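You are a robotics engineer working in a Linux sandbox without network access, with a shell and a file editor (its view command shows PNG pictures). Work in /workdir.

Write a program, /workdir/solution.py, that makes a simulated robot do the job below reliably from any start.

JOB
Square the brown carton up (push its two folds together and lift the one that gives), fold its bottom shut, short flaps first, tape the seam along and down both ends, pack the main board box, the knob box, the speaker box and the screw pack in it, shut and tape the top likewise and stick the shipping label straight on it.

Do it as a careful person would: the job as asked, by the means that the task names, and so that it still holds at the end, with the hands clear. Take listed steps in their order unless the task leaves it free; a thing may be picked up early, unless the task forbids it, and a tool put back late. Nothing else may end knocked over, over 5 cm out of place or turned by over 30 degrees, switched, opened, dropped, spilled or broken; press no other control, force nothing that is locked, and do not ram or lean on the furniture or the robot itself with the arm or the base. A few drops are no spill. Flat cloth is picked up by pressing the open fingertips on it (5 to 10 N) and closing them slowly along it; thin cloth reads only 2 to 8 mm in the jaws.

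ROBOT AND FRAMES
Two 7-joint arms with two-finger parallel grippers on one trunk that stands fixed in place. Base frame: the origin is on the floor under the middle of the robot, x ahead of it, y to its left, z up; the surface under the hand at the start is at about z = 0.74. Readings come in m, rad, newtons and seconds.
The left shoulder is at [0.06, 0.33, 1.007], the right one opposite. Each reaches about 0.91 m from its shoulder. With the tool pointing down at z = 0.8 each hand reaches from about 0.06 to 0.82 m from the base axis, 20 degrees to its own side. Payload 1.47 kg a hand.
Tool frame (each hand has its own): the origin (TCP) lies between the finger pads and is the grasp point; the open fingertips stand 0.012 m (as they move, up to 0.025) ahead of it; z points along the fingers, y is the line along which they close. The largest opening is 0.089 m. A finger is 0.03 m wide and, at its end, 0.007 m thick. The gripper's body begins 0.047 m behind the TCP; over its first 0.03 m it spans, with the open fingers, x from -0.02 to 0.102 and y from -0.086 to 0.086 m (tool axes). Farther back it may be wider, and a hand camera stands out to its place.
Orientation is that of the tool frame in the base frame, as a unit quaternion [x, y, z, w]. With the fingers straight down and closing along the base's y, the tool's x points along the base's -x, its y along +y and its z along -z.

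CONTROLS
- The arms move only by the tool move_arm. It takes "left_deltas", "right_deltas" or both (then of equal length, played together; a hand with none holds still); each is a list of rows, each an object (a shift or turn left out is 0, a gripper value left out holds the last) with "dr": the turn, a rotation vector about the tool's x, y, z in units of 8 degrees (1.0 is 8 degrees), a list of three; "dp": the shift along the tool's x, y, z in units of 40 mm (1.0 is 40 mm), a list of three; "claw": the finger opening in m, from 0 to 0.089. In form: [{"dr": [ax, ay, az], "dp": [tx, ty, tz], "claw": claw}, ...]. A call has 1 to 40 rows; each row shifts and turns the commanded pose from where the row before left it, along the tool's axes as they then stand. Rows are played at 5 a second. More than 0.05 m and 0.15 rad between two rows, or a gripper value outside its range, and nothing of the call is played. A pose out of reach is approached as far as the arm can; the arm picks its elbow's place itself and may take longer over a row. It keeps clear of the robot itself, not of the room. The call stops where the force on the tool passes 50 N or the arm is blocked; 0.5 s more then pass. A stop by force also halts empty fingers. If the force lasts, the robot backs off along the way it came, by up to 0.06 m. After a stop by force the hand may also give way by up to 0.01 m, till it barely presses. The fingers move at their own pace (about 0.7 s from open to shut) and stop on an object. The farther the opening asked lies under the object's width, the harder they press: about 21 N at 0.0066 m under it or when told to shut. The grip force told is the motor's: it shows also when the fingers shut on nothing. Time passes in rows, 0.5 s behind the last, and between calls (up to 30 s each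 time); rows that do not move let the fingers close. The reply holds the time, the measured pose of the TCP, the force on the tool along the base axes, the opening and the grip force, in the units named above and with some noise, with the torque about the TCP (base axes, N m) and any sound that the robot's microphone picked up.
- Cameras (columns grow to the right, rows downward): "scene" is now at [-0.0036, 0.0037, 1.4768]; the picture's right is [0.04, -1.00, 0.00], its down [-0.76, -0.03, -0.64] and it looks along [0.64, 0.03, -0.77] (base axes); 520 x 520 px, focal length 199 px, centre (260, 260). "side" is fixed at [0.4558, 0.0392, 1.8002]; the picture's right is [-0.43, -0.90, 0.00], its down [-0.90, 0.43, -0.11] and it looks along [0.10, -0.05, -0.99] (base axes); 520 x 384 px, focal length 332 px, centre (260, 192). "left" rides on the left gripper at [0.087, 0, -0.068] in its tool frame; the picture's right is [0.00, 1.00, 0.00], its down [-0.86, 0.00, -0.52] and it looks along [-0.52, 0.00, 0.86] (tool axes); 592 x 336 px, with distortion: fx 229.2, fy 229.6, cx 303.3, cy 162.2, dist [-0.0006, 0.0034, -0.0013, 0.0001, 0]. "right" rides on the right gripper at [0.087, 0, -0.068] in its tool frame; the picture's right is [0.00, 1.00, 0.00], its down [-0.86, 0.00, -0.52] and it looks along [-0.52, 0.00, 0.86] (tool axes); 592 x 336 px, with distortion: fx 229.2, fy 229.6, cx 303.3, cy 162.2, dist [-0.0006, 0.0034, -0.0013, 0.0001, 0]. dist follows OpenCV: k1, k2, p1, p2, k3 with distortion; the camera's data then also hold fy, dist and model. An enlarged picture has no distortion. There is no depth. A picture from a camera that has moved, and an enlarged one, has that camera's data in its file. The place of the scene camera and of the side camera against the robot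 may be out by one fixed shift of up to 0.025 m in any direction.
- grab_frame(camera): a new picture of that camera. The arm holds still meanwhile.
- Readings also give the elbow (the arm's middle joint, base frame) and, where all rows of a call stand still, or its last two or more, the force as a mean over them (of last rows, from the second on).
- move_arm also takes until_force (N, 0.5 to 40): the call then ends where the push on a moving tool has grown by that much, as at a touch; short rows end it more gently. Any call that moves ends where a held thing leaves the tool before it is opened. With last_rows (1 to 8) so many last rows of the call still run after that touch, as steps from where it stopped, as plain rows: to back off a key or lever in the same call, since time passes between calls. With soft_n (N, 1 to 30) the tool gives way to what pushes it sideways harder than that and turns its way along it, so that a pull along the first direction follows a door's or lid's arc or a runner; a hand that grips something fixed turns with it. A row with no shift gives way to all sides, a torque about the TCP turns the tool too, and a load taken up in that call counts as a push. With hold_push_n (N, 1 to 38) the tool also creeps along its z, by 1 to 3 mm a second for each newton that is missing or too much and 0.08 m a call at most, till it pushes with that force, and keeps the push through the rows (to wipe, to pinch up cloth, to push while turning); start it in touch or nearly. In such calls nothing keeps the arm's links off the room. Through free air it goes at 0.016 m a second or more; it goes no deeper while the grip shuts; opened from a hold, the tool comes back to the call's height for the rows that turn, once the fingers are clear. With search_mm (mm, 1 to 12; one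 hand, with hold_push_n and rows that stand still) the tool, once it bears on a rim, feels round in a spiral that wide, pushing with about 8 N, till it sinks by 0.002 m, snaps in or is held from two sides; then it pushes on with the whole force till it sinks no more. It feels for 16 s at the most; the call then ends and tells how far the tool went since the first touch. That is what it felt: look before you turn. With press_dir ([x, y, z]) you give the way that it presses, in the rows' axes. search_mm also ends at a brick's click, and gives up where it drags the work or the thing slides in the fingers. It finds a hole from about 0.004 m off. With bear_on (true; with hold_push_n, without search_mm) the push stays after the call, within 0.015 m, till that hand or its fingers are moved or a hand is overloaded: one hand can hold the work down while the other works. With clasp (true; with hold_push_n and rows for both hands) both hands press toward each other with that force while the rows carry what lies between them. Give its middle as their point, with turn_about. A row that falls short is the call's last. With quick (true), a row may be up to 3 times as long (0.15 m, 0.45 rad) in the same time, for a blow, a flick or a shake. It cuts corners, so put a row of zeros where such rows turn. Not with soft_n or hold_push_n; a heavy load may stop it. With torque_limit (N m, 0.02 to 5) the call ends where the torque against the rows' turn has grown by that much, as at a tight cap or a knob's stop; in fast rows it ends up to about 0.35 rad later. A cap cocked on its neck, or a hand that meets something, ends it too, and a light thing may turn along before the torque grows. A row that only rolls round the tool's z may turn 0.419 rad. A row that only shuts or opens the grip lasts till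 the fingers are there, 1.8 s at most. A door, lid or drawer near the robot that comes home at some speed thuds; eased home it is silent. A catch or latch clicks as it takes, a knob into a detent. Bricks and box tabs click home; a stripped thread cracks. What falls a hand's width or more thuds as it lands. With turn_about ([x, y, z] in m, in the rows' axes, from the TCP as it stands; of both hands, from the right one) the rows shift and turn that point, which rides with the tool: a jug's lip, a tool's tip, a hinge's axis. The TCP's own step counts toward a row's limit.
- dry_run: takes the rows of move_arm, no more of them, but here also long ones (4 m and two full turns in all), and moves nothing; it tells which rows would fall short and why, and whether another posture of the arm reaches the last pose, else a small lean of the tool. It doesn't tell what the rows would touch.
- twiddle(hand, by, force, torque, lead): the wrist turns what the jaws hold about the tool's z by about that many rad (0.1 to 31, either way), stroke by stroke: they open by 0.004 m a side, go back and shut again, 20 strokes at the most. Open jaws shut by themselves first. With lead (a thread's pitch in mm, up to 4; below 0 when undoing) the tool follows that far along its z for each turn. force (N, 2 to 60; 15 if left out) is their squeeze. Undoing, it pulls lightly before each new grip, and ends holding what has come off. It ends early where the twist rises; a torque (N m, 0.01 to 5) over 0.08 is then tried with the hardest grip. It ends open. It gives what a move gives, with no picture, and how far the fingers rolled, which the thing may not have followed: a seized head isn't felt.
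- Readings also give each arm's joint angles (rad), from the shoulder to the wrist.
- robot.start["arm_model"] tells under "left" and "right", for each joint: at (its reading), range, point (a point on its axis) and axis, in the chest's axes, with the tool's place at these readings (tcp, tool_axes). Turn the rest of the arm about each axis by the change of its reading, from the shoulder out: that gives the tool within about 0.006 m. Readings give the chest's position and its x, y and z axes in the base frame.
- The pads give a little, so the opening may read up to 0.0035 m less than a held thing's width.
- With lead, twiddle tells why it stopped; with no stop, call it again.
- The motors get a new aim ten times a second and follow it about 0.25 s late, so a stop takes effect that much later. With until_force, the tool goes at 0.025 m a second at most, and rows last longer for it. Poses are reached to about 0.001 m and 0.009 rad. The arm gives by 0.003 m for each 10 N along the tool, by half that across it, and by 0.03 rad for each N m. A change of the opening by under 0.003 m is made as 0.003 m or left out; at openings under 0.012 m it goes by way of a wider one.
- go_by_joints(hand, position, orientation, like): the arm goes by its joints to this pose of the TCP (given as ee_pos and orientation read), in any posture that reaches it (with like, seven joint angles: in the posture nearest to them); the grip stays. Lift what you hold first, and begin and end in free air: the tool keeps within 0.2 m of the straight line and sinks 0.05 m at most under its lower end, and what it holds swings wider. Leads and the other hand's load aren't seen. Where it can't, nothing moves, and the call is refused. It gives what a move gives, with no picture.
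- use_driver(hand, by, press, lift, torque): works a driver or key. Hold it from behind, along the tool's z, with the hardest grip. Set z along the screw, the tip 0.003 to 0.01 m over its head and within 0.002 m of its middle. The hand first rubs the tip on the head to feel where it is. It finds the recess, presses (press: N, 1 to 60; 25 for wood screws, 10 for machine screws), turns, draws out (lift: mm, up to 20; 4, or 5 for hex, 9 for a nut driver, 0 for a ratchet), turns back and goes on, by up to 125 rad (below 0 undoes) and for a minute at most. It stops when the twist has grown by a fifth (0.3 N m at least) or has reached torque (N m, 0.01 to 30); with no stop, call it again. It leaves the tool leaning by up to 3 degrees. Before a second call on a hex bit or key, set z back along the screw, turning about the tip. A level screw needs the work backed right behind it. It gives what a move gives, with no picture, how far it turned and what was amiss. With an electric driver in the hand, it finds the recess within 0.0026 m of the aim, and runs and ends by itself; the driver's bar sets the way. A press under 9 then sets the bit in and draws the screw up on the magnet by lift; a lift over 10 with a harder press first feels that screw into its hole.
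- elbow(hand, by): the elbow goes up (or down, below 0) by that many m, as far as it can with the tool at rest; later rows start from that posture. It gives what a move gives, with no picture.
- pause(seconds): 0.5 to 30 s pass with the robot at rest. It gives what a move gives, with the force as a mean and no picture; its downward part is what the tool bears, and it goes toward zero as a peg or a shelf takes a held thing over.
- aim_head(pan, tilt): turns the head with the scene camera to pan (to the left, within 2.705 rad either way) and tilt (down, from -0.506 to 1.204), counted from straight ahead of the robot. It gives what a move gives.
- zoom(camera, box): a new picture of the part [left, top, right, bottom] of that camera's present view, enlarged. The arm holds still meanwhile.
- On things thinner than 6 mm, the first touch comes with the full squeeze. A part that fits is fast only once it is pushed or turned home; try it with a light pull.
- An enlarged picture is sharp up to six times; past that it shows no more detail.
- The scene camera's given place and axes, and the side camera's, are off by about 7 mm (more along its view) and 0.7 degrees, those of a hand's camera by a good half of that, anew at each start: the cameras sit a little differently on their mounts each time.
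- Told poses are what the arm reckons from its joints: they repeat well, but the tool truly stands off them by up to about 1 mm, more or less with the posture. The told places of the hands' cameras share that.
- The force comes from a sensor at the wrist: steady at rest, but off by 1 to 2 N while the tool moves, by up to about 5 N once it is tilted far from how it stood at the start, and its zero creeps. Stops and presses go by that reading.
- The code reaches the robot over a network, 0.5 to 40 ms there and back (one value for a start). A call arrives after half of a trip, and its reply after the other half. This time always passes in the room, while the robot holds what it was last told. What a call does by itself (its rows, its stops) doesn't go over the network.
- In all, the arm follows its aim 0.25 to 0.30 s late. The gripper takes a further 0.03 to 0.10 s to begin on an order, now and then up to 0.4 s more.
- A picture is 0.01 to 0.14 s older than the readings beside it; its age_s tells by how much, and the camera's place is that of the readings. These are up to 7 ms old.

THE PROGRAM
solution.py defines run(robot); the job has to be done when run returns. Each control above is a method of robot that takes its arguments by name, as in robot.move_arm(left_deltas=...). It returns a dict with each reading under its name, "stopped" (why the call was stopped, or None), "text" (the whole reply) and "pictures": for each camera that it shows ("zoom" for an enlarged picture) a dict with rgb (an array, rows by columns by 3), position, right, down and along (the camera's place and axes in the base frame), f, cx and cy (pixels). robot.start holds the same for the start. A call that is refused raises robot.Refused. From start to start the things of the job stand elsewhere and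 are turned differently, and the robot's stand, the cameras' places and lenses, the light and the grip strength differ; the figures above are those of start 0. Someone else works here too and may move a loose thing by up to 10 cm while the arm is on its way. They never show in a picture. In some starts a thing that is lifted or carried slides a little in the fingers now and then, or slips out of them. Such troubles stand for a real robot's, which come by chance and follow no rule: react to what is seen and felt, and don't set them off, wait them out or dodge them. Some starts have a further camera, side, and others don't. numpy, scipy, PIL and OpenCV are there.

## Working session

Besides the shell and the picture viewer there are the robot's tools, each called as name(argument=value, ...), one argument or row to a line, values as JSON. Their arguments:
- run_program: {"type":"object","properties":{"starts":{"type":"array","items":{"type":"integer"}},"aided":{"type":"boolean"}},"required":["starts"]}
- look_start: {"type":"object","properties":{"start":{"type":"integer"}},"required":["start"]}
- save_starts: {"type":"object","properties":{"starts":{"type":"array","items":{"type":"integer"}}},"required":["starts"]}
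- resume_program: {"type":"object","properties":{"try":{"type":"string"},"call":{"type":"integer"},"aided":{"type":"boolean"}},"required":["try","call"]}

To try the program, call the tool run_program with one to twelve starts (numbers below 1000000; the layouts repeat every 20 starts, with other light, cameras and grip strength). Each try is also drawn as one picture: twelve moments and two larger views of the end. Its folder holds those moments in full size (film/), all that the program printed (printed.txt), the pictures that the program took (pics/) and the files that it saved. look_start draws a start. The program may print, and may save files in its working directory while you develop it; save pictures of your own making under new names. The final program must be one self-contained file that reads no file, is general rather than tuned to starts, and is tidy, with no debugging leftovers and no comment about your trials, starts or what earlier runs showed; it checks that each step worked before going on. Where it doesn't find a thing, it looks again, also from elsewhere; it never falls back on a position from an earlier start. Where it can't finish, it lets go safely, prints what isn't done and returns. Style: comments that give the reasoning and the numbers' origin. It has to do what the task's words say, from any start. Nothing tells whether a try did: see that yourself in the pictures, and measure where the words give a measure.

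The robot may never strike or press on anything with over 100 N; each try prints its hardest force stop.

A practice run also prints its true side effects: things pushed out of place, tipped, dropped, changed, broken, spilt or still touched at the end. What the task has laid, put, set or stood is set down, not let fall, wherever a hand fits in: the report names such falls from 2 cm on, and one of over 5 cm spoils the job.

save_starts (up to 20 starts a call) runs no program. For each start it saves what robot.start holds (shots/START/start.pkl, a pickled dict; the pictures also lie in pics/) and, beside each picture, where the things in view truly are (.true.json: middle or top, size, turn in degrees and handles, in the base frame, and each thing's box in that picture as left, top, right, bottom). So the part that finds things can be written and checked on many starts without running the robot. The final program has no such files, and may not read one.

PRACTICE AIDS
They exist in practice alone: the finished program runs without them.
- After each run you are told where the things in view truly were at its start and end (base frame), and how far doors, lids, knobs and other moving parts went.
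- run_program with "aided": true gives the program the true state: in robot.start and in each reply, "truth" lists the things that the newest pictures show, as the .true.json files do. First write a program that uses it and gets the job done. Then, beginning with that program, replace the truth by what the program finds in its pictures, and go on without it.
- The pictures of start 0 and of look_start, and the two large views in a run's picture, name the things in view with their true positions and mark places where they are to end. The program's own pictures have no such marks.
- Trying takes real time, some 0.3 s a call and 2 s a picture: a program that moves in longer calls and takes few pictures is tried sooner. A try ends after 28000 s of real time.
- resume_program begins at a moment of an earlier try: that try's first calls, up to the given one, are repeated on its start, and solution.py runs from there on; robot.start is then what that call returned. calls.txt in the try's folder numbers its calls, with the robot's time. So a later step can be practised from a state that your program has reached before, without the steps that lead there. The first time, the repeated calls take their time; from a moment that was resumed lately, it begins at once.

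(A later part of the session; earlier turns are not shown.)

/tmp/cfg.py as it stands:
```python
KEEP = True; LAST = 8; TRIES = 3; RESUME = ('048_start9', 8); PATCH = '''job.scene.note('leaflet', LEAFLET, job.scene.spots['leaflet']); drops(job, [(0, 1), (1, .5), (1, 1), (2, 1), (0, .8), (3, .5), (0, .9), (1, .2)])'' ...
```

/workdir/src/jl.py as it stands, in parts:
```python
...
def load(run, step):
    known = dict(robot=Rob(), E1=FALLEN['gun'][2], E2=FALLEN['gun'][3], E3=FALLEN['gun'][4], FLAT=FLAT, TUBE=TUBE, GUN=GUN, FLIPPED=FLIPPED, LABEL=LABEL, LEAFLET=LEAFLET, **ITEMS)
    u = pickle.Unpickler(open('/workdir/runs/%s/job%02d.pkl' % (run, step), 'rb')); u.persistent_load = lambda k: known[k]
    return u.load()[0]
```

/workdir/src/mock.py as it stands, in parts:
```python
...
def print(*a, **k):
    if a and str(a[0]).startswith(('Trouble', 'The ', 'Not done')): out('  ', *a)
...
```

```bash
cd /workdir/src; sed -n 471,906p p5.py; cat p6.py; cat drops.py; cat dv.sh
```

```text
            return {h: [squeezing(rim, h, angle).raised(sunk.get(h, 0)) for angle in angles] for h in HANDS}

        beside = {hand: beside_fold(rim, hand) for hand in HANDS}
        self.approach(**{h: [beside[h].raised(0.1), beside[h]] + path for h, path in way(32, 50, 88, 120).items()})
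        bot.move(**{h: beside[h].raised(0.04) for h in HANDS}, claw=0, rest=3)
        for hand in HANDS:    # the folds are only 7 mm thick, so the table's height is felt
            bot.touch(hand, beside[hand].raised(-0.01), 4)
            sunk[hand] = bot.pose(hand).p[2] - beside[hand].p[2] + (0.0004 if hand == 'left' else 0.002)
            print('sunk', hand, sunk[hand])
            expect(sunk[hand] < 0.0035, 'a finger did not get down beside the fold')
        bot.move(**{h: beside[h].raised(sunk[h]) for h in HANDS}, rest=3)
        zero = self.squeeze(rim.m)
        bot.move(**way(2), step=0.002, rest=3)
        bite = self.squeeze(rim.m) - zero
        bot.move(**way(5, 8, 12, 16, 20, 26, 32), step=0.003, rest=3)
        print('bite', bite, self.squeeze(rim.m) - zero)
        if not 6 < self.squeeze(rim.m) - zero < bite + 4:    # a carton that tilts in one piece presses back harder
            bot.move(**way(26, 20, 12, 2), step=0.005)
            bot.move(**beside, step=0.005)
            raise Stuck('the fold does not give')
        bot.move(**way(38, 44, *range(50, 121, 10)), step=0.006, turn=0.06)
        arc, hold = [squeezing(rim, 'right', angle, 120) for angle in range(120, 49, -10)], 10
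        for _ in range(4):
            bot.call('pause', seconds=hold)
            bot.move(right=arc, step=0.008)
            bot.call('pause', seconds=2)
            lean = self.lean_of_tube(Spot(*middle.at(-0.13)[:2], spot.yaw))
            print('lean', lean)
            if lean > -2:
                break
            hold = min(-0.8 * lean, 15)
            bot.move(right=arc[::-1], step=0.008)
        bot.leave(left=rim.m * 0.02 + Z * 0.04, right=Z * 0.04)
        bot.leave(left=rim.m * 0.02 + Z * 0.18, right=Z * 0.08)

    def squeeze(self, across):
        """The force between the hands; across points from the right one to the left."""
        return (self.bot.force('left') - self.bot.force('right')) @ across / 2

    def carry(self, hold, across, goal, height):
        """Clasps the carton between the half-open fingers of both hands, and stands it at goal with its rim at height.

        hold(hand, share, lift, out) is a hand's pose at a share of the way, out from the wall along across."""
        bot, shares = self.bot, np.linspace(0, 1, 19)

        def both(*how):
            return {hand: hold(hand, *how) for hand in HANDS}

        self.approach(**{h: [hold(h, 0, 0.12, 0.045), hold(h, 0, 0, 0.02)] + [hold(h, t, 0.04, 0) for t in shares[::2]]
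                         + [hold(h, 1, 0, 0), hold(h, 1, 0.1, 0.04)] for h in HANDS})
        bot.move(**both(0, 0.11, 0.04), claw=0.06, rest=2)
        bot.move(**both(0, 0, 0.015), step=0.02, rest=3)
        zero = self.squeeze(across)
        for out in np.arange(0.003, -0.0111, -0.002):
            bot.move(**both(0, 0, out), step=0.003, rest=3)
            if self.squeeze(across) - zero > 7.5:
                break
        print('squeeze', out, self.squeeze(across) - zero)
        expect(self.squeeze(across) - zero > 5, 'the hands do not meet the carton')
        bot.move(**both(0, 0.04, out), step=0.008)
        way = {h: [hold(h, t, 0.04, out) for t in shares] for h in HANDS}
        try:
            bot.move(**{h: way[h] + [hold(h, 1, 0.01, out)] for h in HANDS}, step=0.012, turn=0.09)
        except Stuck:    # back the way it came, rather than let it fall
            last = np.argmin([rows_between(pose, bot.pose('left'), 0.001, 0.01) for pose in way['left']])
            bot.move(**{h: way[h][last::-1] + [hold(h, 0, 0, out)] for h in HANDS}, step=0.012, turn=0.09)
            raise
        self.height = height
        self.scene.note('carton', standing(height), goal)
        bot.move(**both(1, -0.001, out), step=0.003, rest=2)
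        bot.move(**both(1, 0, 0.03), step=0.005)
        bot.sync(*HANDS)
        bot.move(**both(1, 0.1, 0.04))

    def tip_up(self):
        """Tips the lying carton onto its top flaps, which brings the bottom flaps up."""
        def hold(hand, share, lift, out):
            m, (c, s) = heading(start.yaw + (self.across.yaw - start.yaw) * share), cs(90 * share)
            centre = middle + (self.across.pose.p - middle) * share
            centre[2] = TABLE + lift + WIDE * c + (END - 0.001) * s
            R = rot(m, 90 * share - 30) @ leaning(SIDE[hand] * m, 45, SIDE[hand] * m)
            return placing((-0.015, 0, fingertip(0.06)), centre + SIDE[hand] * m * (LONG + out), R)

        if self.scene.shapes['carton'] is TUBE:
            middle, start = self.scene.locate('carton', turn=45).carries((0, 0, WIDE)), self.scene.spots['carton']
            self.carry(hold, heading(start.yaw), self.across, UPENDED)
        self.see_carton()

    def turn_over(self):
        """Rolls the carton half a turn between the hands. They lean from 30 degrees up to 30 down on the way,
        so that they come from above at both ends, and bear on whichever edge of the fingertips leads."""
        def hold(hand, share, lift, out):
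            (c, s), outward, lean = cs(180 * share), SIDE[hand] * rim.h, 30 - 60 * share
            height = lift + LONG * s + (0.112 * c if c > 0 else -0.0795 * c)
            roll, edge = rot(rim.h, -180 * share), math.copysign(0.015, lean)
            point = vec(spot.x, spot.y, TABLE + height) + roll @ (outward * (WIDE + out) + Z * edge)
            return placing((-edge, 0, fingertip(0.06)), point, roll @ frame(-outward * cs(lean)[0] - Z * cs(lean)[1], -Z))

        if self.height == UPENDED:
            rim, spot = self.see_carton(shut=True), self.scene.spots['carton']
            self.carry(hold, rim.h, spot, UPRIGHT)
        rim = self.see_carton()
        expect(self.taped(rim, (LONG,), (-0.085, -0.075)), "the tape's end is not at the carton's foot")

    def swing(self, goal):
        """Takes the carton by the top of a long flap and turns it to the goal."""
        bot = self.bot
        self.see_carton()
        spot = self.scene.spots['carton']
        if spot.matches(goal, 0.012, 4):
            return
        way = [top_pinch(rim_of(Spot(*(vec(*spot) + (vec(*goal) - spot) * t)), self.height)) for t in np.linspace(0, 1, 8)]
        bot.park('left')
        self.approach(right=[way[0].raised(0.07)] + way + [way[-1].raised(0.07)])
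        bot.grip('right', 0.06)
        bot.move(right=way[0], step=0.015)
        bot.grip('right', 0)
        bot.move(right=[pose.raised(0.002) for pose in way] + way[-1:], step=0.01, turn=0.06, rest=2)
        bot.grip('right', 0.04)
        bot.sync('right')
        bot.leave(right=Z * 0.07)
        self.scene.note('carton', standing(self.height), goal)
        self.see_carton()
        expect(self.scene.spots['carton'].matches(goal, 0.012, 4), 'the carton did not follow the hand')

    # ------------------------------------------------------------ closing

    def fold_short_flaps(self):
        """Folds both at once, so that their pushes cancel. Held well past level, they stay low."""
        bot = self.bot
        self.swing(self.across)
        rim = rim_of(self.scene.spots['carton'], self.height)

        def way(*angles):
            return {h: [folding(rim.at(SIDE[h] * 0.115), SIDE[h] * rim.m, a, 40 - min(a, 90) / 4) for a in angles] for h in HANDS}

        self.approach(**{h: [path[0].raised(0.07)] + path for h, path in way(-20, 30, 80, 118).items()})
        bot.move(**{h: [path[0].raised(0.06), path[0]] for h, path in way(-20).items()}, step=0.015, claw=0, rest=3)
        zero = {h: bot.force(h) for h in HANDS}
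        bot.move(**way(*range(-10, 111, 10), 118), step=0.01, rest=3)
        pushes = [np.linalg.norm(bot.force(h) - zero[h]) for h in HANDS]
        print('pushes', pushes)
        bot.call('pause', seconds=10)
        bot.move(**way(100, 80, 60, 40), step=0.01)
        bot.leave(left=Z * 0.08, right=Z * 0.08)
        expect(min(pushes) > 2, 'a short flap was not felt')

    def fold_far_flap(self):
        """The short flaps stand up a little and would catch the long one, so the right hand holds both down."""
        bot = self.bot
        self.swing(self.across)
        rim = rim_of(self.scene.spots['carton'], self.height)
        pin = placing((-0.015, 0, 0.014), rim.at(h=-0.005, z=-0.003), leaning(-rim.h, 15, rim.h))
        pinch, ready = side_pinch(rim, 0), side_pinch(rim, 0).shifted(rim.m * 0.05)
        bot.park('right')
        self.approach(left=[ready.raised(0.1), ready] + [side_pinch(rim, a) for a in (0, 40, 75)],
                      right=[pin.raised(0.13), pin])
        bot.grip('right', 0.085)
        bot.move(left=[ready, pinch], step=0.015, claw=0.04)
        bot.grip('left', 0)
        bot.move(right=pin.raised(0.045), step=0.02, rest=3)
        zero = bot.force('right')
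        bot.move(right=pin, step=0.008, rest=3)
        print('pin', bot.force('right') - zero)
        expect(1.2 < (bot.force('right') - zero)[2] < 25, 'the short flaps are not where they should be')
        bot.move(left=[side_pinch(rim, a) for a in range(5, 46, 5)], step=0.006)
        bot.leave(right=Z * 0.13 - rim.h * 0.03)
        bot.move(left=[side_pinch(rim, a) for a in range(50, 76, 5)], step=0.006)
        bot.call('pause', seconds=6)
        bot.move(left=[side_pinch(rim, a) for a in range(70, 44, -5)], step=0.006)
        bot.grip('left', 0.03)
        bot.leave(left=rim.m * 0.06)
        bot.leave(left=Z * 0.08)

    def fold_last_flap(self):
        """The left hand pins its flap, and with it the carton, while the right hand folds the other."""
        bot = self.bot
        self.swing(self.along)
        rim = rim_of(self.scene.spots['carton'], self.height)

        def way(hand, *angles):
            return [folding(rim.at(h=SIDE[hand] * 0.091), SIDE[hand] * rim.h, a, 25, 0.069 - 0.003 * SIDE[hand]) for a in angles]

        first = {'left': way('left', 25)[0], 'right': way('right', -15)[0]}
        self.approach(**{h: [first[h].raised(0.07), first[h]] + way(h, 60, 94) for h in HANDS})
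        bot.move(**{h: [first[h].raised(0.06), first[h]] for h in HANDS}, step=0.015, claw=0)
        bot.move(left=way('left', *range(34, 95, 10)), step=0.006)
        bot.press('left', 14)
        print('left', bot.pose('left').p[2] - way('left', 90)[0].p[2])
        expect(bot.pose('left').p[2] - way('left', 90)[0].p[2] < 0.008, 'a long flap does not go down')
        bot.move(right=way('right', *range(-6, 95, 10)), step=0.008, rest=3)
        print('right', bot.pose('right').p[2] - way('right', 90)[0].p[2], bot.force('right'))
        bot.call('pause', seconds=6)
        bot.sync('left')
        bot.move(**{h: way(h, 80, 65, 50, 35) for h in HANDS}, step=0.01)
        bot.leave(left=Z * 0.06, right=Z * 0.06)

    def tape(self):
        bot, scene = self.bot, self.scene
        bot.park('right')
        scene.locate('gun')
        if self.gun_home:    # it may have fallen
            self.put_gun(self.gun_rest or self.gun_home)
        rim = self.see_carton()
        seam = placing((0.015, 0, fingertip(0.07)), rim.at(0.09, z=0.005), leaning(rim.m, 12, rim.m))
        self.approach(left=[seam.raised(0.1), seam, self.side_pin(rim).raised(0.02)])
        bot.grip('left', 0.07)
        bot.move(left=seam, step=0.01)
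        bot.press('left', 14)
        print('seam', bot.pose('left').p[2] - seam.p[2])
        expect(bot.pose('left').p[2] - seam.p[2] < 0.005, 'the flaps do not lie flat')
        rim = self.see_carton(shut=True, hands=())
        self.take('right', 'gun', GUN_GRASP, HANDLE)
        self.run_gun(rim)
        bot.sync('left')
        bot.leave(left=Z * 0.1)
        bot.park('left')
        rim = self.see_carton(shut=True)
        expect(self.taped(rim, np.linspace(-0.11, 0.11, 12), (0.002,)), 'the tape does not cover the seam')
        expect(self.taped(rim, (LONG,), (-0.012, -0.022, -0.032)), 'the tape does not run down the near end')

    def taped(self, rim, ms, zs):
        """Whether the head sees tape on both sides of the seam's line there. It is redder than the card, even in glare."""
        points = np.array([[rim.at(m, h, z) for h in (-0.05, -0.008, 0.008, 0.05)] for m in ms for z in zs])
        view = self.scene.view('scene', rim.at() + box(0.15, 0.15, 0.1))
        red = sample(view.colours, view.project(points))[..., 0]
        print('taped', (red[:, 1:3].min(1) - np.median(red[:, ::3])).round(2))
        return (red[:, 1:3] - np.median(red[:, ::3]) > 0.25 * (ORANGE - BROWN)[0]).all()

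    @staticmethod
    def side_pin(rim):
        """Closed fingers on the left flap, clear of the gun's way."""
        R = leaning(rim.h, 35, rim.m)
        return placing((0, -0.007 * np.sign(R[2, 1]), TIP), rim.at(0.03, 0.068, 0.002), R)

    def run_gun(self, rim):
        """Rolls up the far end, along the seam and down the near end. Tape sticks where the roller bears with 3 N.

        At the far end the gun leans as little as the leaflet behind it allows, since its side plate would meet the rim.
        It stays near upright while the left hand is ahead of it. For the near end it leans 57 degrees: with less the
        side plate meets the rim again, with more the handle comes near the robot."""
        bot, corners = self.bot, self.bot.held['right'].corners

        def tool(m, z, lean):
            return taping(rim, m, z, lean).then(GUN_GRASP)

        low, far = next((w for w in ((-0.062, 9), (-0.05, 13))
                         if gap(corners, [taping(rim, -0.142, *w)], bot.solids['leaflet']) > 0.01), (-0.04, 16))
        # The gun is stood up low over the free part of the table, and comes in from the side.
        aside = [tool(-0.1, 0.045 - self.height, 57).shifted(-0.27 * rim.h), tool(-0.125, low, far).shifted(-0.2 * rim.h),
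                 tool(-0.142, low, far).shifted(-0.14 * rim.h)]
        back = [tool(0.19, 0.03, 8), tool(0, 0.03, 30).shifted(-0.2 * rim.h), aside[0]]
        bot.reach('right', *aside, tool(-0.13, low, far), tool(-0.117, 0.012, far),
                  tool(-0.04, 0.012, 0), tool(0.13, 0.012, 57), tool(0.125, -0.065, 57), tool(0.24, -0.06, 8), *back)
        bot.move(right=aside[1:], rest=5)
        zero = bot.force('right')
        expect(not self.scene.gun_has_slid(), 'the gun has slid in the fingers')
        bot.sync('right')

        def bear(face, want, lean, m, z, tries=3):
            """Rolls on to m and z, and from there in or out till the roller bears on the face with about want."""
            normal = vec(face @ rim.m, face[2])
            # Hand and grip give about 1 mm for each N across the gun, and far less along it.
            give = 0.0003 + 0.0005 * (normal @ vec(-cs(lean)[0], cs(lean)[1])) ** 2
            for _ in range(tries):
                bot.move(right=tool(m, z, lean), step=0.005, turn=0.05, rest=3)
                force = (bot.force('right') - zero) @ face
                print('   roll', np.round((m, z, lean), 4), round(force, 1))
                m, z = vec(m, z) + normal * np.clip(force - want, -3.5, 3.5) * give
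                if 0.7 * want < force < 1.5 * want:
                    break
            expect(2 < force < 20, 'the roller does not bear on the carton as it should')
            return m, z

        bot.move(right=tool(-0.142, low, far), step=0.02)
        bot.heard, m = '', -0.133
        for z in np.linspace(low, -0.004, 5):
            m, _ = bear(-rim.m, 5, far, m, z, 8 if z == low else 3)
        bot.move(right=[tool(-LONG + 0.002 + (m + LONG - 0.002) * cs(a)[0], 0.011 * cs(a)[1], far) for a in (0, 30, 60, 90)],
                 step=0.005)
        z = 0.0105
        for m, lean in ((-0.105, far), (-0.075, far / 2), (-0.04, 0), (0, 14), (0.04, 28), (0.08, 43), (0.108, 55)):
            _, z = bear(Z, 7, lean, m, z - 0.001 * (m >= 0), 5)
            if lean == 0:    # from here on the tape holds the flaps, and the left hand makes way
                pin = self.side_pin(rim)
                bot.sync('left')
                bot.leave(left=Z * 0.025)
                bot.grip('left', 0)
                bot.move(left=pin.raised(0.015))
                bot.move(left=pin, step=0.005)
                bot.press('left', 18)
        # The leaning gun would spring back onto the top rather than round the corner, so it runs out past it.
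        bot.move(right=[tool(m, z, 57) for m, z in ((0.122, z + 0.002), (0.139, z + 0.002), (0.137, -0.008))], step=0.005)
        m = 0.13
        for z in np.linspace(-0.01, -0.064, 5):
            m, _ = bear(rim.m, 5, 57, m, z, 8 if z > -0.02 else 3)
        # Drawn away and stood up, the gun brings its blade onto the tape.
        bot.move(right=[tool(m, -0.06, lean) for m, lean in ((0.14, 52), (0.16, 42), (0.2, 22), (0.22, 15), (0.245, 8))],
                 step=0.007, turn=0.06)
        bot.move(right=back)
        expect('snap' in bot.heard, 'the tape was not cut')

    # ------------------------------------------------------------ packing

    def way_in(self, name):
        """A grasp that suits both the table and the item's slot, the slot, and the hand's way there; or None."""
        shape, spot, carton = self.scene.shapes[name], self.scene.spots[name], self.scene.spots['carton']
        width, place = shape.size[1], rim_of(carton, 0).at(*SLOTS[name][:2])
        for grasp in grasps(shape, (0, 10, -10)):
            at = spot.pose.then(grasp)
            for turn in np.arange(0, 360, max(shape.period, 30)) if self.room(name, at, width) > 0.002 else ():
                slot = Spot(*place[:2], carton.yaw + turn)
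                to = slot.pose.raised(FLOOR).then(grasp)
                way = [at.raised(FLOOR + OVER), to.raised(OVER), to]
                spread = abs(carton.pose.inverse().then(to).carries(hand_outline(width + 0.01))).max(0)
                if (spread[:2] < INSIDE - 0.004).all() and self.is_easy('left', [at.backed(0.13), at] + way):
                    return grasp, slot, way

    def pack(self, name):
        bot, scene = self.bot, self.scene
        bot.park(*HANDS)
        self.swing(self.across)
        if name in self.packed or name in scene.fallen and self.contains(name):
            bot.solids.pop(name, None)
            return
        bot.park(*HANDS)
        scene.locate(name)
        plan = self.way_in(name)
        if not plan:
            self.swing(self.across._replace(y=self.across.y - 0.08))
            bot.park('right')
            self.move_aside(name)
            self.swing(self.across)
            bot.park('right')
            plan = self.way_in(name)
        expect(plan, 'the %s cannot be taken' % name)
        (grasp, slot, way), (_, width, height) = plan, scene.shapes[name].size
        self.take('left', name, grasp, width, way)
        bot.move(left=way[0], step=0.03)
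        self.approach(left=way[1:])
        self.set_down('left', slot, FLOOR, OVER, OVER - 0.01, UPRIGHT - FLOOR - height - 0.02)
        self.packed.add(name)
        del bot.solids[name]
        if SLOTS[name][2]:
            self.push_aside(width, *SLOTS[name])
        bot.leave(left=Z * (way[1].p[2] - bot.aim['left'].p[2]))
        self.contains(name)

    def push_aside(self, width, m, h, aside):
        """Slides an item toward the long wall with closed fingers, as far as nothing is in the way.
        The hand leans so that its body stays in the middle, between the flaps."""
        bot, rim = self.bot, rim_of(self.scene.spots['carton'], FLOOR)
        start, end = (placing((0, 0, TIP), rim.at(np.sign(m) * 0.046, middle + width / 2 + reach, 0.005),
                              leaning(rim.h, lean, -np.sign(m) * rim.m))
                      for middle, reach, lean in ((h, 0.018, -7), (aside, 0.008, 4)))
        bot.grip('left', 0)
        bot.move(left=start.raised(max(bot.aim['left'].p[2] - start.p[2], 0.032)), step=0.01)
        if not bot.touch('left', start, 5):
            bot.touch('left', end, 8)
            bot.move(left=bot.aim['left'].shifted(0.015 * rim.h), step=0.006)

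    def contains(self, name):
        """Looks into the carton from above: do the things on its floor cover as much as with this item?"""
        scene, areas = self.scene, [np.prod(ITEMS[n].size[:2]) for n in list(SLOTS)[:list(SLOTS).index(name) + 1]]
        scene.overlook('left', scene.spots['carton'], 0.38)
        steps = [np.arange(-half, half, 0.002) for half in INSIDE]
        points = scene.spots['carton'].pose.carries(block(*steps, (FLOOR + 0.028,))).reshape(len(steps[0]), -1, 3)
        view = scene.view('left', points.reshape(-1, 3))
        colours = cv2.blur(sample(view.colours, view.project(points)), (3, 3))
        red, green, _ = (colours - np.median(colours, (0, 1))).transpose(2, 0, 1)    # card in the shade is only redder
        covered = cv2.morphologyEx(np.uint8(np.maximum(-red, abs(green)) > 0.2), cv2.MORPH_OPEN, np.ones((5, 5)))
        print('contains', name, covered.sum() * 0.04, sum(areas) * 1e4)
        return covered.sum() * 0.002 ** 2 > sum(areas) - 0.4 * areas[-1]

    # ------------------------------------------------------------ the label

    def peel_label(self):
        """Pinches the label's overhang and draws it off the feeder toward its front."""
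        bot, scene = self.bot, self.scene
        if 'left' not in bot.held:
            scene.locate('label', turn=30)
            scene.overlook('left', scene.spots['label'])
            expect(scene.look('label', LABEL, scene.spots['label'], 0.03, 'left', 10), 'the label has been moved')
            label = scene.spots['label'].pose
            edge, ahead = label.carries((-0.057, 0, 0.075)), label.R[:, 0]
            before, pinch, *pull = [label_pinch(edge + ahead * x + Z * z, ahead, 25) for x, z in (
                (-0.02, 0.012), (0.012, -0.003), (-0.01, 0.004), (-0.1, 0.02), (-0.1, 0.15))]
            bot.reach('left', before.backed(0.03).raised(0.08), before, pinch, *pull,
                      *laying(rim_of(scene.spots['carton'], UPRIGHT)))
            bot.move(left=before, step=0.02, claw=0.025, rest=2)
            expect(scene.stands('label', 0.012, 6), 'the label has been moved')
            bot.move(left=pinch, step=0.006, rest=2)
            bot.grip('left', 0)
            bot.held['left'] = Hold('label', label.inverse().then(pinch), 0, LABEL.parts[0])
            bot.move(left=pull[:2], step=0.006)
            bot.move(left=pull[2], step=0.02)
        if scene.stands('label', 0.012, 6):
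            del bot.held['left']
            raise Stuck('the label stayed on the feeder')

    def lay_label(self):
        """The right hand dabs the label's far end on before the left one lets go."""
        bot = self.bot
        if 'left' not in bot.held:
            return
        rim = self.see_carton(shut=True)
        _, *arc, out, away = laying(rim)
        self.approach(left=laying(rim), right=[rubbing(rim, -0.03, -0.12, 0.12), rubbing(rim, -0.025)])
        bot.grip('right', 0)
        bot.move(left=arc, step=0.006, rest=2)
        bot.move(right=rubbing(rim, -0.025))
        bot.touch('right', rubbing(rim, -0.025, z=-0.01), 8)
        del bot.held['left']
        bot.move(left=arc[-1].raised(0.004), claw=0.008, rest=3)
        bot.move(left=out, step=0.004)
        bot.move(left=away, step=0.03)
        bot.sync('right')
        bot.leave(right=Z * 0.06)

    def rub_label(self):
        bot, scene = self.bot, self.scene
        bot.park('left')
        rim = rim_of(scene.spots['carton'], UPRIGHT)
        bot.reach('right', rubbing(rim, 0, z=0.06), rubbing(rim, 0))
        bot.grip('right', 0)
        for m in (0, 0.025, 0.045, -0.045):
            bot.move(right=rubbing(rim, m))
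            expect(bot.touch('right', rubbing(rim, m, z=-0.01), 8), 'the fingers do not meet the carton')
            bot.leave(right=Z * 0.02)
        bot.leave(right=Z * 0.08)
        bot.park('right')
        rim, yaw = self.see_carton(shut=True), scene.spots['carton'].yaw
        meant = Spot(*rim.at(h=BESIDE)[:2], yaw)
        pose, share = scene.view_of(STUCK_LABEL, meant, 0.03).fit(STUCK_LABEL, meant.pose)
        print('label', moved_by(meant.pose.inverse().then(pose)), share)
        expect(share > 0.5 and spot_of(pose).matches(meant, 0.02, 5), 'the label does not lie straight on the carton')


def run(robot):
    job = Job(robot)
    steps = job.steps()
    for done, (what, step) in enumerate(steps):
        for _ in range(3):
            try:
                step()
                break
            except (Stuck, robot.Refused) as trouble:
                print('Trouble trying to %s: %s' % (what, trouble))
                job.let_go(keep=('label',))
        else:
            job.let_go()
            print('Not done: ' + '; '.join(what for what, _ in steps[done:]))
            return
    print('The carton is packed, taped and labelled.')
# dev: drop the gun at chosen moments of the carry and recover it
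def gun_truth(job):
    t = _Log.truth.get('blue tape gun'); return t and (t['centre'], t['yaw'], t.get('tilt'))
def attempt(job, step):
    for _ in range(3):
        try:
            step(); return True
        except (Stuck, job.bot.robot.Refused) as trouble:
            print('TROUBLE call', _Log.n, trouble, '/'.join(f.name for f in traceback.extract_tb(sys.exc_info()[2])), gun_truth(job))
            job.let_go()
def drop(job, k, share):
    bot, scene = job.bot, job.scene
    rim = job.see_carton(); scene.locate('gun')
    def tool(m, z, lean): return taping(rim, m, z, lean).then(GUN_GRASP)
    job.take('right', 'gun', GUN_GRASP, HANDLE)
    low, far = -0.062, 9
    way = [bot.pose('right'), tool(-0.1, 0.045 - job.height, 57).shifted(-0.27 * rim.h), tool(-0.125, low, far).shifted(-0.2 * rim.h), tool(-0.142, low, far).shifted(-0.14 * rim.h), tool(-0.142, low, far)]
    end = line(way[k], way[k + 1], 10)[int(share * 10) - 1]
    bot.move(right=way[1:k + 1] + [end])
    bot.held.pop('right'); bot.lost['gun'] = bot.pose('right').then(GUN_GRASP.inverse())
    bot.grip('right', 0.06); bot.call('pause', seconds=1); bot.sync('right'); bot.leave(right=-0.05 * bot.pose('right').R[:, 2])
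    job.let_go()
def drops(job, cases):
    for k, share in cases:
        save_job(job, 'job%02d.pkl' % (50 + cases.index((k, share)))); print('#%d drop' % (50 + cases.index((k, share))), k, share, 'call', _Log.n)
        if not attempt(job, lambda: drop(job, k, share)): return
        save_job(job, 'job%02d.pkl' % (70 + cases.index((k, share)))); print('#%d fell' % (70 + cases.index((k, share))), 'call', _Log.n, gun_truth(job))
        if not attempt(job, lambda: job.put_gun(job.gun_home)): return
        print('RECOVERED', gun_truth(job))
def slid(job, turn, sunk):
    bot, scene = job.bot, job.scene
    scene.locate('gun')
    g = placing((0, 0, 0.024), vec(-0.04, 0, 0.014 + sunk), rot(Y, turn) @ GUN_GRASP.R)
    job.take('right', 'gun', g, HANDLE)
    bot.held['right'] = bot.held['right']._replace(grasp=GUN_GRASP)
    print('slid?', scene.gun_has_slid(), moved_by(g.inverse().then(bot.held['right'].grasp)))
    job.put_gun(job.gun_home)
#!/bin/bash
# dv.sh LAST TRIES [rundir step [patch]]  -> dev build
cd /workdir/src
if [ -n "$3" ]; then R="('$3', $4)"; grep "^#$4 " ../runs/$3/log.txt; else R=None; fi
echo "KEEP = True; LAST = $1; TRIES = $2; RESUME = $R; PATCH = '''$5'''" > /tmp/cfg.py
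cat p1.py p2.py p3.py p4.py p5.py devlog.py drops.py /tmp/cfg.py x2.py > ../solution.py
python3 -c "import ast;ast.parse(open('/workdir/solution.py').read())"
```

```bash
cd /workdir/src; cat x2.py; cat devlog.py; cat rp.sh; cat sm.sh; cd ../runs/056_start9; grep -v -E "look [0-9]+ carton|joints|held|look .* gun (scene|right) \[" log.txt | cut -c1-260 | head -60
```

```text
# ---- dev tail: state is pickled before every step; RESUME = (run dir, step number)
import types, sys, io
_m = types.ModuleType('sol'); _m.__dict__.update(globals()); sys.modules['sol'] = _m
for _c in (Pose, Spot, Solid, Shape, Rim, Arm, Bot, View, Scene, Job, Edges, Hold): _c.__module__ = 'sol'
def _known(robot): return dict(E1=FALLEN['gun'][2], E2=FALLEN['gun'][3], E3=FALLEN['gun'][4], robot=robot, FLAT=FLAT, TUBE=TUBE, GUN=GUN, FLIPPED=FLIPPED, LABEL=LABEL, LEAFLET=LEAFLET, **ITEMS)
def save_job(job, f):
    known = {id(v): k for k, v in _known(job.bot.robot).items()}
    for v in job.scene.whole.values(): v.colours = None
    job.bot.last = {k: v for k, v in job.bot.last.items() if k != 'pictures'}
    p = pickle.Pickler(open(f, 'wb')); p.persistent_id = lambda o: known.get(id(o)); p.dump((job, _Log.n, _Log.truth))
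def load_job(robot, f):
    u = pickle.Unpickler(open(f, 'rb')); u.persistent_load = lambda k: _known(robot)[k]
    old, _Log.n, _Log.truth = u.load()
    return old
def run(robot):
    _Log.keep = KEEP; first = 0
    if RESUME:
        first = RESUME[1]; job = load_job(robot, '/workdir/runs/%s/job%02d.pkl' % RESUME)
        try: exec(PATCH, dict(globals(), job=job, robot=robot))
        except Exception: print(traceback.format_exc())
    else:
        job = Job(robot)
    steps = job.steps(); done = 98
    try:
        for done, (what, step) in list(enumerate(steps))[first:LAST]:
            save_job(job, 'job%02d.pkl' % done)
            print('#%d %s: call %d t=%.0f cpu=%.0f' % (done, what, _Log.n, job.bot.last['clock'], time.process_time()))
            for _ in range(TRIES):
                try:
                    step(); break
                except (Stuck, robot.Refused) as trouble:
                    fr = [f for f in traceback.extract_tb(sys.exc_info()[2])]
                    print('TROUBLE call', _Log.n, trouble, '/'.join(f.name for f in fr))
                    if TRIES > 1: job.let_go(keep=('label',))
            else:
                print('GAVE UP'); break
        else:
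            save_job(job, 'job%02d.pkl' % (done + 1))
    except Exception:
        print(traceback.format_exc())
    print('END call %d t=%.0f cpu=%.0f' % (_Log.n, job.bot.last['clock'], time.process_time()), state(_Log.truth))

# ---- dev only
import builtins, pickle, os, time, traceback
np.set_printoptions(precision=4, suppress=True, linewidth=220)
class _Log:
    f = None; n = 0; pics = 0; truth = {}; keep = False; last = None
def print(*a, **k):
    if _Log.f is None: _Log.f = open('log.txt', 'w')
    builtins.print(*a, **k, file=_Log.f, flush=True)
def truth(r):
    return {t['name']: t for t in r.get('truth') or []}
def moved_by(pose):
    return (pose.p * 1000).round(1), Rotation.from_matrix(pose.R).as_rotvec(degrees=True).round(1)
def state(T):
    c = T.get('brown carton')
    s = ' '.join('%s=%s' % (''.join(w[0] for w in n.split()[2:]), t['now']) for n, t in sorted(T.items()) if 'now' in t)
    return '%s %s' % (c and (c['centre'], c['yaw'], c['tilt']), s)
_call = Bot.call
def call(self, control, **a):
    _Log.n += 1
    try:
        r = _call(self, control, **a)
    except self.robot.Refused as e:
        print('   REFUSED', _Log.n, control, str(e)[:200]); raise
    _Log.last = r
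    if control not in ('zoom', 'grab_frame'):
        keep = ('_ee_pos', '_contact_force', '_mean force', '_torque', '_gripper_', '_joint angles')
        fr = '/'.join(f.name for f in traceback.extract_stack()[-6:-1] if f.name not in ('play', '<genexpr>', 'call'))
        with open('replies.txt', 'a') as f:
            f.write('%d t=%.1f %s %s %s\n' % (_Log.n, r['clock'], fr, {k: v for k, v in a.items() if 'deltas' not in k and k not in ('position', 'orientation', 'like', 'press_dir')}, r['stopped'] or ''))
            for h in HANDS:
                if h + '_deltas' in a or a.get('hand') == h or control == 'pause':
                    f.write('    %s aim %s ' % (h, self.aim[h].p.round(4).tolist()) + ' '.join('%s=%s' % (k[1:6], r[h + k + ('width' if k == '_gripper_' else '')]) for k in keep if h + k + ('width' if k == '_gripper_' else '') in r) + ' g=%s\n' % r[h + '_gripper_force'])
            for l in r['text'].split('\n'):
                if l.startswith('heard'): f.write('    ' + l[:100] + '\n')
    if truth(r):
        _Log.truth = truth(r)
        for h, hold in self.held.items():
            key = {'gun': 'blue tape gun', 'label': 'shipping label'}.get(hold.name, hold.name); t = _Log.truth.get(key)
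            if t:
                m = self.pose(h).then(hold.grasp.inverse()); c = m.inverse().carries(t['centre'])
                print('    held', _Log.n, hold.name, (c * 1000).round(1), 'tilt', t.get('tilt'), '%.0f' % math.degrees(math.acos(np.clip(m.R[2, 2], -1, 1))), 'yaw %.0f' % wrapped(t['yaw'] - spot_of(m).yaw, 90))
    extra = [l[:130] for l in r['text'].split('\n') if not l.startswith(('left_', 'right_', 'chest', 'head ', 'clock', 'stops so far', 'left joints', 'right joints')) and 'rip' not in l[:12] and 'as much as was asked' not in l]
    if extra and control not in ('zoom', 'grab_frame'): print('   !! call', _Log.n, control, extra)
    if control == 'go_by_joints': print('   joints', _Log.n, a['hand'], np.round(a['like'], 1), 't=%.0f' % r['clock'])
    if control == 'zoom':
        _Log.pics += 1
        if _Log.keep:
            pic = r['pictures']['zoom']; d = {'truth': r.get('truth'), 'camera': a['camera'], 'pic': dict(pic)}; d['pic']['rgb'] = cv2.imencode('.png', pic['rgb'])[1]
            pickle.dump(d, open('v%03d.pkl' % _Log.n, 'wb'))
    return r
Bot.call = call
def tspot(T, n, shape):
    key = {'gun': 'blue tape gun', 'label': 'shipping label', 'carton': 'brown carton'}.get(n, n)
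    if key not in T: return None
    t = T[key]; c = t['centre']
    if n == 'carton':
        if shape.size[2] > 0.05 and shape is not TUBE and 'brown carton inside' in T: c = T['brown carton inside']['top']
        return Spot(c[0], c[1], t['yaw'] + 180)
    if n == 'gun': return Spot(*(vec(*c) - 0.017 * heading(t['yaw'] + 90))[:2], t['yaw'])
    if n == 'leaflet': return Spot(*(vec(*c) - 0.0965 * heading(t['yaw'] + 90))[:2], t['yaw'] + 90)
    return Spot(c[0], c[1], t['yaw'] + 90)
_search = View.search
def search(self, *a, **k):
    r = _search(self, *a, **k); _Log.share = r[1]; return r
View.search = search
_look = Scene.look
def look(self, name, shape, around, radius, camera='scene', *a, **k):
    pose = _look(self, name, shape, around, radius, camera, *a, **k)
    s = tspot(_Log.truth, name, shape); e = ''
    if s and pose is not None:
        d = pose.p - s.pose.p; e = 'err %.1f %.1f %.1f' % (d[0] * 1000, d[1] * 1000, wrapped(spot_of(pose).yaw - s.yaw, shape.period))
    print('  look', _Log.n, name, camera, 'NONE' if pose is None else np.round(self.spots[name], 3), '%.2f' % _Log.share, e, state(_Log.truth) if name == 'carton' else '')
    return pose
Scene.look = look
_stands = Scene.stands
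def stands(self, name, *a):
    r = _stands(self, name, *a)
    if not r: print('  NOT STANDING', _Log.n, name)
    return r
Scene.stands = stands
_calibrate = calibrate
def calibrate(*a):
    r = _calibrate(*a); print('  calibrate', r[0] and np.array(list(r[0].values())).round(4).tolist(), r[2]); return r
#!/bin/bash
# rp.sh RUN A B : replies from call A to B
awk -v a=$2 -v b=$3 '$2 ~ /^t=/ {p=($1>=a && $1<=b)} p' /workdir/runs/$1/replies.txt | sed -E 's/ aim \[[^]]*\]//; s/ torqu=\[[^]]*\]//; s/ conta=\[[^]]*\] mean/ mean/' | cut -c1-${4:-200}
#!/bin/bash
# sm.sh RUN : short summary of a batch
for d in /workdir/runs/$1_*; do echo "== $(basename $d) refused $(grep -c REFUSED $d/log.txt)"; grep -E "TROUB|GAVE|Error|could not|^label|^END" $d/log.txt | cut -c1-170 | head -${2:-8}; done
#50 drop 0 1 call 137
#70 fell call 163 ([0.603, -0.466, 0.789], -144.0, 90)
  look 164 gun scene NONE 0.54  
  look 165 gun scene NONE 0.50  
   !! call 183 move_arm ['right hand out of reach, approached as far as the arm can: row 1 (row 1: the arm is stretched; short by 0.008 m and 0.0 rad)']
TROUBLE call 183 a move ended early: right hand out of reach, approached as far as the arm can: row 1 (row 1: the arm is stretched; short by 0.008 m and 0.0 rad) attempt/<lambda>/put_gun/move_gun/lay_gun_flat/set_down/leave/move ([0.569, -0.494, 0.79], 25.0, 4
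   !! call 186 move_arm ['right hand out of reach, approached as far as the arm can: row 1 (row 1: the arm is stretched; short by 0.028 m and 0.0 rad)']
The right hand could not get clear: a move ended early: right hand out of reach, approached as far as the arm can: row 1 (row 1: the arm is stretched; short by 0.028 m and 0.0 rad)
   !! call 189 move_arm ['right hand out of reach, approached as far as the arm can: row 1 (row 1: the arm is stretched; short by 0.014 m and 0.0 rad)']
The right hand could not get clear: a move ended early: right hand out of reach, approached as far as the arm can: row 1 (row 1: the arm is stretched; short by 0.014 m and 0.0 rad)
  look 190 gun scene NONE 0.48  
RECOVERED ([0.584, -0.531, 0.769], 24.0, 0)
#51 drop 1 0.5 call 197
#71 fell call 219 ([0.506, -0.487, 0.789], -175.0, 90)
   !! call 237 move_arm ['right hand out of reach, approached as far as the arm can: row 1 (row 1: the arm is stretched; short by 0.005 m and 0.0 rad)']
TROUBLE call 237 a move ended early: right hand out of reach, approached as far as the arm can: row 1 (row 1: the arm is stretched; short by 0.005 m and 0.0 rad) attempt/<lambda>/put_gun/move_gun/lay_gun_flat/set_down/leave/move ([0.579, -0.496, 0.799], 18.0, 
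   !! call 240 move_arm ['right hand out of reach, approached as far as the arm can: row 1 (row 1: the arm is stretched; short by 0.014 m and 0.0 rad)']
The right hand could not get clear: a move ended early: right hand out of reach, approached as far as the arm can: row 1 (row 1: the arm is stretched; short by 0.014 m and 0.0 rad)
   !! call 243 move_arm ['right hand out of reach, approached as far as the arm can: row 1 (row 1: the arm is stretched; short by 0.014 m and 0.0 rad)']
The right hand could not get clear: a move ended early: right hand out of reach, approached as far as the arm can: row 1 (row 1: the arm is stretched; short by 0.014 m and 0.0 rad)
  look 244 gun scene NONE 0.46  
in hand (array([ 1.4, -1.3,  0.6]), array([ 0.1,  0.1, -1. ])) 0.8406593406593407 0.003861461935816554
RECOVERED ([0.585, -0.506, 0.769], 19.0, 0)
#52 drop 1 1 call 269
#72 fell call 291 ([0.574, -0.477, 0.767], -166.0, 176)
in hand (array([6.5, 4. , 3.6]), array([-0.1, -2.7,  0.6])) 0.6707317073170732 0.01284003728459641
TROUBLE call 330 the right hand finds no clear way attempt/<lambda>/put_gun/move_gun/turn_gun_over/reach ([0.421, -0.498, 1.092], 0.0, 176)
in hand (array([ 2.6, -0.6, -0.3]), array([-0.1, -0.2, -0.4])) 0.9125 0.0027798207624048356
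TROUBLE call 376 the right hand finds no clear way attempt/<lambda>/put_gun/move_gun/turn_gun_over/reach ([0.422, -0.498, 1.092], 0.0, 177)
in hand (array([ 2.2, -0.8, -0.9]), array([-0.1,  0.2, -0.5])) 0.9 0.003132885193103038
TROUBLE call 422 the right hand finds no clear way attempt/<lambda>/put_gun/move_gun/turn_gun_over/reach ([0.421, -0.499, 1.091], 0.0, 176)
END call 432 t=926 cpu=243 ([0.428, -0.274, 0.879], -4.0, 90) bbf=52.9 fbf=50.0 ftf=0.7 lbf=88.9 ltf=-0.0 lw=87.9 rbf=89.0
```

```bash
cd /workdir/runs/056_start9; grep -E "look [0-9]+ carton|^#|joints" log.txt | cut -c1-150 | head -40; python3 - <<'E'
import pickle,glob
for f in sorted(glob.glob('v*.pkl')):
    d=pickle.load(open(f,'rb'))
    T={t['name']:t for t in d['truth'] or []}
    c=T.get('brown carton'); g=T.get('blue tape gun')
    print(f,d['camera'],c and (c['centre'],c['yaw']), g and (g['centre'],g['yaw'],g['tilt']))
E
```

```text
#50 drop 0 1 call 137
  look 138 carton scene [  0.502  -0.205 178.594] 0.96 err 2.5 -1.6 -1.4 ([0.499, -0.295, 0.879], 0.0, 90) bbf=53.2 btf=1.4 bw=92.1 fbf=52.3 ftf=0.7 l
   joints 157 left [-0.  -0.5 -0.3  2.1 -0.2  1.5 -0.3] t=301
#70 fell call 163 ([0.603, -0.466, 0.789], -144.0, 90)
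   REFUSED 178 go_by_joints it found no way there; nothing moved
   joints 179 right [ 2.4 -1.3 -2.1  0.4 -0.2  2.1 -0.5] t=376
   joints 191 right [ 0.4 -0.6 -0.6  2.1 -0.3  1.6 -0.1] t=405
   joints 193 right [-0.6 -0.1  0.2  2.4  0.   0.3 -0. ] t=416
#51 drop 1 0.5 call 197
  look 198 carton scene [  0.438  -0.183 174.912] 0.97 err 10.1 91.4 -1.1 ([0.428, -0.274, 0.879], -4.0, 90) bbf=52.9 fbf=50.0 ftf=0.7 lbf=88.9 ltf=-0
#71 fell call 219 ([0.506, -0.487, 0.789], -175.0, 90)
   joints 228 right [-1.1  0.8  1.3  1.5 -0.7  1.8 -3. ] t=506
   joints 233 right [-0.7  1.3  0.7  0.4 -0.   2.1 -0.5] t=519
   joints 245 right [-0.1 -0.5 -0.3  2.1 -0.1  1.5 -0.3] t=548
#52 drop 1 1 call 269
  look 270 carton scene [  0.437  -0.182 174.811] 0.91 err 8.8 91.6 -1.2 ([0.428, -0.274, 0.879], -4.0, 90) bbf=52.9 fbf=50.0 ftf=0.7 lbf=88.9 ltf=-0.
#72 fell call 291 ([0.574, -0.477, 0.767], -166.0, 176)
   joints 298 right [-1.1  1.4  1.8  1.5 -1.4  1.8 -3. ] t=667
   REFUSED 309 go_by_joints it found no way there; nothing moved
   REFUSED 310 go_by_joints it found no way there; nothing moved
   joints 311 right [-2.5  0.7  2.4  2.1 -0.5  1.7  0. ] t=688
   joints 317 right [-1.6  1.   1.6  1.9 -1.   1.4 -0.1] t=701
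   REFUSED 328 go_by_joints it found no way there; nothing moved
   REFUSED 329 go_by_joints it found no way there; nothing moved
   REFUSED 330 go_by_joints it found no way there; nothing moved
   joints 363 right [-1.6  1.   1.6  1.9 -1.   1.4 -0.1] t=794
   REFUSED 374 go_by_joints it found no way there; nothing moved
   REFUSED 375 go_by_joints it found no way there; nothing moved
   REFUSED 376 go_by_joints it found no way there; nothing moved
   joints 409 right [-1.6  1.   1.6  1.9 -1.   1.4 -0.1] t=885
   REFUSED 420 go_by_joints it found no way there; nothing moved
   REFUSED 421 go_by_joints it found no way there; nothing moved
   REFUSED 422 go_by_joints it found no way there; nothing moved
v138.pkl scene ([0.499, -0.295, 0.879], 0.0) None
v139.pkl scene ([0.499, -0.295, 0.879], 0.0) None
v145.pkl right ([0.499, -0.295, 0.879], 0.0) ([0.584, -0.505, 0.769], 19.0, 0)
v164.pkl scene ([0.499, -0.295, 0.879], 0.0) ([0.603, -0.466, 0.789], -144.0, 90)
v165.pkl scene ([0.499, -0.295, 0.879], 0.0) ([0.603, -0.466, 0.789], -144.0, 90)
v169.pkl right ([0.499, -0.295, 0.879], 0.0) ([0.603, -0.466, 0.789], -144.0, 90)
v171.pkl right ([0.499, -0.295, 0.879], 0.0) ([0.603, -0.466, 0.789], -144.0, 90)
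v190.pkl scene ([0.428, -0.274, 0.879], -4.0) ([0.57, -0.497, 0.788], 22.0, 40)
v192.pkl scene ([0.428, -0.274, 0.879], -4.0) ([0.584, -0.531, 0.769], 24.0, 0)
v196.pkl right ([0.428, -0.274, 0.879], -4.0) ([0.584, -0.531, 0.769], 24.0, 0)
v198.pkl scene ([0.428, -0.274, 0.879], -4.0) ([0.584, -0.531, 0.769], 24.0, 0)
v199.pkl scene ([0.428, -0.274, 0.879], -4.0) ([0.584, -0.531, 0.769], 24.0, 0)
v204.pkl right ([0.428, -0.274, 0.879], -4.0) ([0.584, -0.531, 0.769], 24.0, 0)
v220.pkl scene ([0.428, -0.274, 0.879], -4.0) ([0.506, -0.487, 0.789], -175.0, 90)
v224.pkl right ([0.428, -0.274, 0.879], -4.0) ([0.506, -0.487, 0.789], -175.0, 90)
v226.pkl right ([0.428, -0.274, 0.879], -4.0) ([0.506, -0.487, 0.789], -175.0, 90)
v244.pkl scene ([0.428, -0.274, 0.879], -4.0) ([0.579, -0.5, 0.796], 18.0, 37)
v246.pkl scene ([0.428, -0.274, 0.879], -4.0) ([0.615, -0.554, 0.769], 17.0, 0)
v250.pkl right ([0.428, -0.274, 0.879], -4.0) ([0.615, -0.554, 0.769], 17.0, 0)
v256.pkl right ([0.428, -0.274, 0.879], -4.0) ([0.615, -0.554, 0.769], 17.0, 0)
v262.pkl right ([0.428, -0.274, 0.879], -4.0) ([0.615, -0.554, 0.869], 17.0, 0)
v269.pkl scene ([0.428, -0.274, 0.879], -4.0) ([0.585, -0.506, 0.769], 19.0, 0)
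v270.pkl scene ([0.428, -0.274, 0.879], -4.0) ([0.585, -0.506, 0.769], 19.0, 0)
v271.pkl scene ([0.428, -0.274, 0.879], -4.0) ([0.585, -0.506, 0.769], 19.0, 0)
v276.pkl right ([0.428, -0.274, 0.879], -4.0) ([0.585, -0.506, 0.769], 19.0, 0)
v292.pkl scene ([0.428, -0.274, 0.879], -4.0) ([0.574, -0.477, 0.767], -166.0, 176)
v296.pkl right ([0.428, -0.274, 0.879], -4.0) ([0.574, -0.477, 0.767], -166.0, 176)
v302.pkl right ([0.428, -0.274, 0.879], -4.0) ([0.574, -0.477, 0.767], -166.0, 176)
v308.pkl right ([0.428, -0.274, 0.879], -4.0) ([0.574, -0.48, 0.867], -165.0, 176)
v321.pkl right ([0.428, -0.274, 0.879], -4.0) ([0.593, -0.543, 0.767], 18.0, 176)
v341.pkl scene ([0.428, -0.274, 0.879], -4.0) ([0.592, -0.541, 0.767], 18.0, 176)
v345.pkl right ([0.428, -0.274, 0.879], -4.0) ([0.592, -0.541, 0.767], 18.0, 176)
v351.pkl right ([0.428, -0.274, 0.879], -4.0) ([0.592, -0.541, 0.767], 18.0, 176)
v357.pkl right ([0.428, -0.274, 0.879], -4.0) ([0.592, -0.54, 0.867], 18.0, 176)
v367.pkl right ([0.428, -0.274, 0.879], -4.0) ([0.596, -0.538, 0.767], 18.0, 176)
v387.pkl scene ([0.428, -0.274, 0.879], -4.0) ([0.596, -0.534, 0.767], 19.0, 176)
v391.pkl right ([0.428, -0.274, 0.879], -4.0) ([0.596, -0.534, 0.767], 19.0, 176)
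v397.pkl right ([0.428, -0.274, 0.879], -4.0) ([0.596, -0.534, 0.767], 19.0, 176)
v403.pkl right ([0.428, -0.274, 0.879], -4.0) ([0.595, -0.534, 0.867], 19.0, 177)
v413.pkl right ([0.428, -0.274, 0.879], -4.0) ([0.597, -0.537, 0.767], 18.0, 176)
```

```bash
cd /workdir/src; ./rp.sh 056_start9 316 334 220
```

```text
316 t=698.6 move_gun/set_down/leave/move {} 
    right ee_po=[0.5338, -0.5434, 0.8762] conta=[-0.5, -0.1, 0.5] gripp=0.0309 joint=[-1.457, 0.682, 1.25, 1.897, -0.744, 1.159, -0.218] g=0.1
317 t=701.2 move_gun/turn_gun_over/take/reach/transit {'hand': 'right'} 
    right ee_po=[0.5324, -0.5411, 0.9054] conta=[-0.7, -0.1, 0.4] gripp=0.0309 joint=[-1.59, 0.972, 1.559, 1.874, -0.993, 1.391, -0.089] g=0.2
318 t=703.0 move_gun/turn_gun_over/take/grip {} 
    right ee_po=[0.5325, -0.5409, 0.9051] mean =[-0.51, -0.05, 0.37] gripp=0.0888 joint=[-1.588, 0.97, 1.557, 1.873, -0.991, 1.389, -0.089] g=0.1
319 t=704.5 move_gun/turn_gun_over/take/move {} 
    right ee_po=[0.5325, -0.54, 0.8247] conta=[-0.7, 0.3, 0.2] gripp=0.0888 joint=[-1.548, 1.049, 1.412, 1.946, -1.124, 1.258, -0.033] g=0.1
320 t=705.5 take/look/look/view_of/view {'seconds': 0.5} 
    left ee_po=[0.3603, 0.4796, 1.0997] mean =[-0.18, -0.46, 0.16] gripp=0.0081 joint=[-0.052, -0.504, -0.3, 2.108, -0.143, 1.518, -0.311] g=0.0
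    right ee_po=[0.5327, -0.5403, 0.8248] mean =[-0.62, 0.23, 0.28] gripp=0.0888 joint=[-1.548, 1.049, 1.412, 1.944, -1.124, 1.258, -0.033] g=0.1
322 t=707.2 turn_gun_over/take/lift/move {} 
    right ee_po=[0.5294, -0.5441, 0.8196] mean =[-0.63, -0.09, 0.44] gripp=0.0351 joint=[-1.559, 1.056, 1.403, 1.95, -1.126, 1.25, -0.044] g=0.2
323 t=710.2 take/lift/touch {'until_force': 6} 
    right ee_po=[0.5295, -0.544, 0.7745] conta=[-0.7, 0.1, 0.5] gripp=0.0351 joint=[-1.524, 1.108, 1.314, 1.958, -1.204, 1.183, -0.017] g=0.0
324 t=711.8 turn_gun_over/take/lift/grip {} 
    right ee_po=[0.5295, -0.5442, 0.7747] mean =[-0.59, -0.54, 0.86] gripp=0.0219 joint=[-1.525, 1.107, 1.314, 1.96, -1.206, 1.18, -0.012] g=25.4
325 t=714.2 turn_gun_over/take/lift/move {} 
    right ee_po=[0.5294, -0.544, 0.8737] conta=[-0.4, 0.2, -4.1] gripp=0.0219 joint=[-1.585, 0.998, 1.503, 1.908, -1.035, 1.344, -0.077] g=24.8
326 t=717.3 turn_gun_over/reach/transit/move {} 
    right ee_po=[0.5282, -0.5437, 0.9746] conta=[-0.5, 0.2, -3.6] gripp=0.0219 joint=[-1.609, 0.897, 1.658, 1.775, -0.894, 1.513, -0.141] g=24.5
327 t=721.1 turn_gun_over/reach/transit/move {} 
    right ee_po=[0.3594, -0.4804, 1.0997] conta=[-0.5, 0.1, -3.9] gripp=0.0219 joint=[-2.213, 0.934, 2.342, 2.056, -0.628, 1.787, 0.22] g=25.1
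331 t=724.9 drops/attempt/let_go/move {} 
    left ee_po=[0.3604, 0.4795, 1.0997] mean =[-0.23, -0.38, 0.09] gripp=0.0081 joint=[-0.052, -0.504, -0.3, 2.108, -0.143, 1.518, -0.311] g=0.0
332 t=725.7 drops/attempt/let_go/move {} 
    right ee_po=[0.3602, -0.4805, 1.0997] conta=[-0.5, 0.2, -3.6] gripp=0.0219 joint=[-2.211, 0.929, 2.342, 2.054, -0.63, 1.789, 0.22] g=24.3
333 t=728.4 set_down/reach/transit/move {} 
    right ee_po=[0.5292, -0.5455, 0.8746] conta=[-0.5, 0.0, -3.6] gripp=0.0219 joint=[-1.592, 0.979, 1.497, 1.918, -1.033, 1.325, -0.073] g=24.7
334 t=729.4 attempt/let_go/set_down/move {} 
    right ee_po=[0.5287, -0.5441, 0.8655] conta=[-0.6, 0.2, -3.6] gripp=0.0219 joint=[-1.587, 0.995, 1.482, 1.922, -1.035, 1.312, -0.084] g=25.1
```

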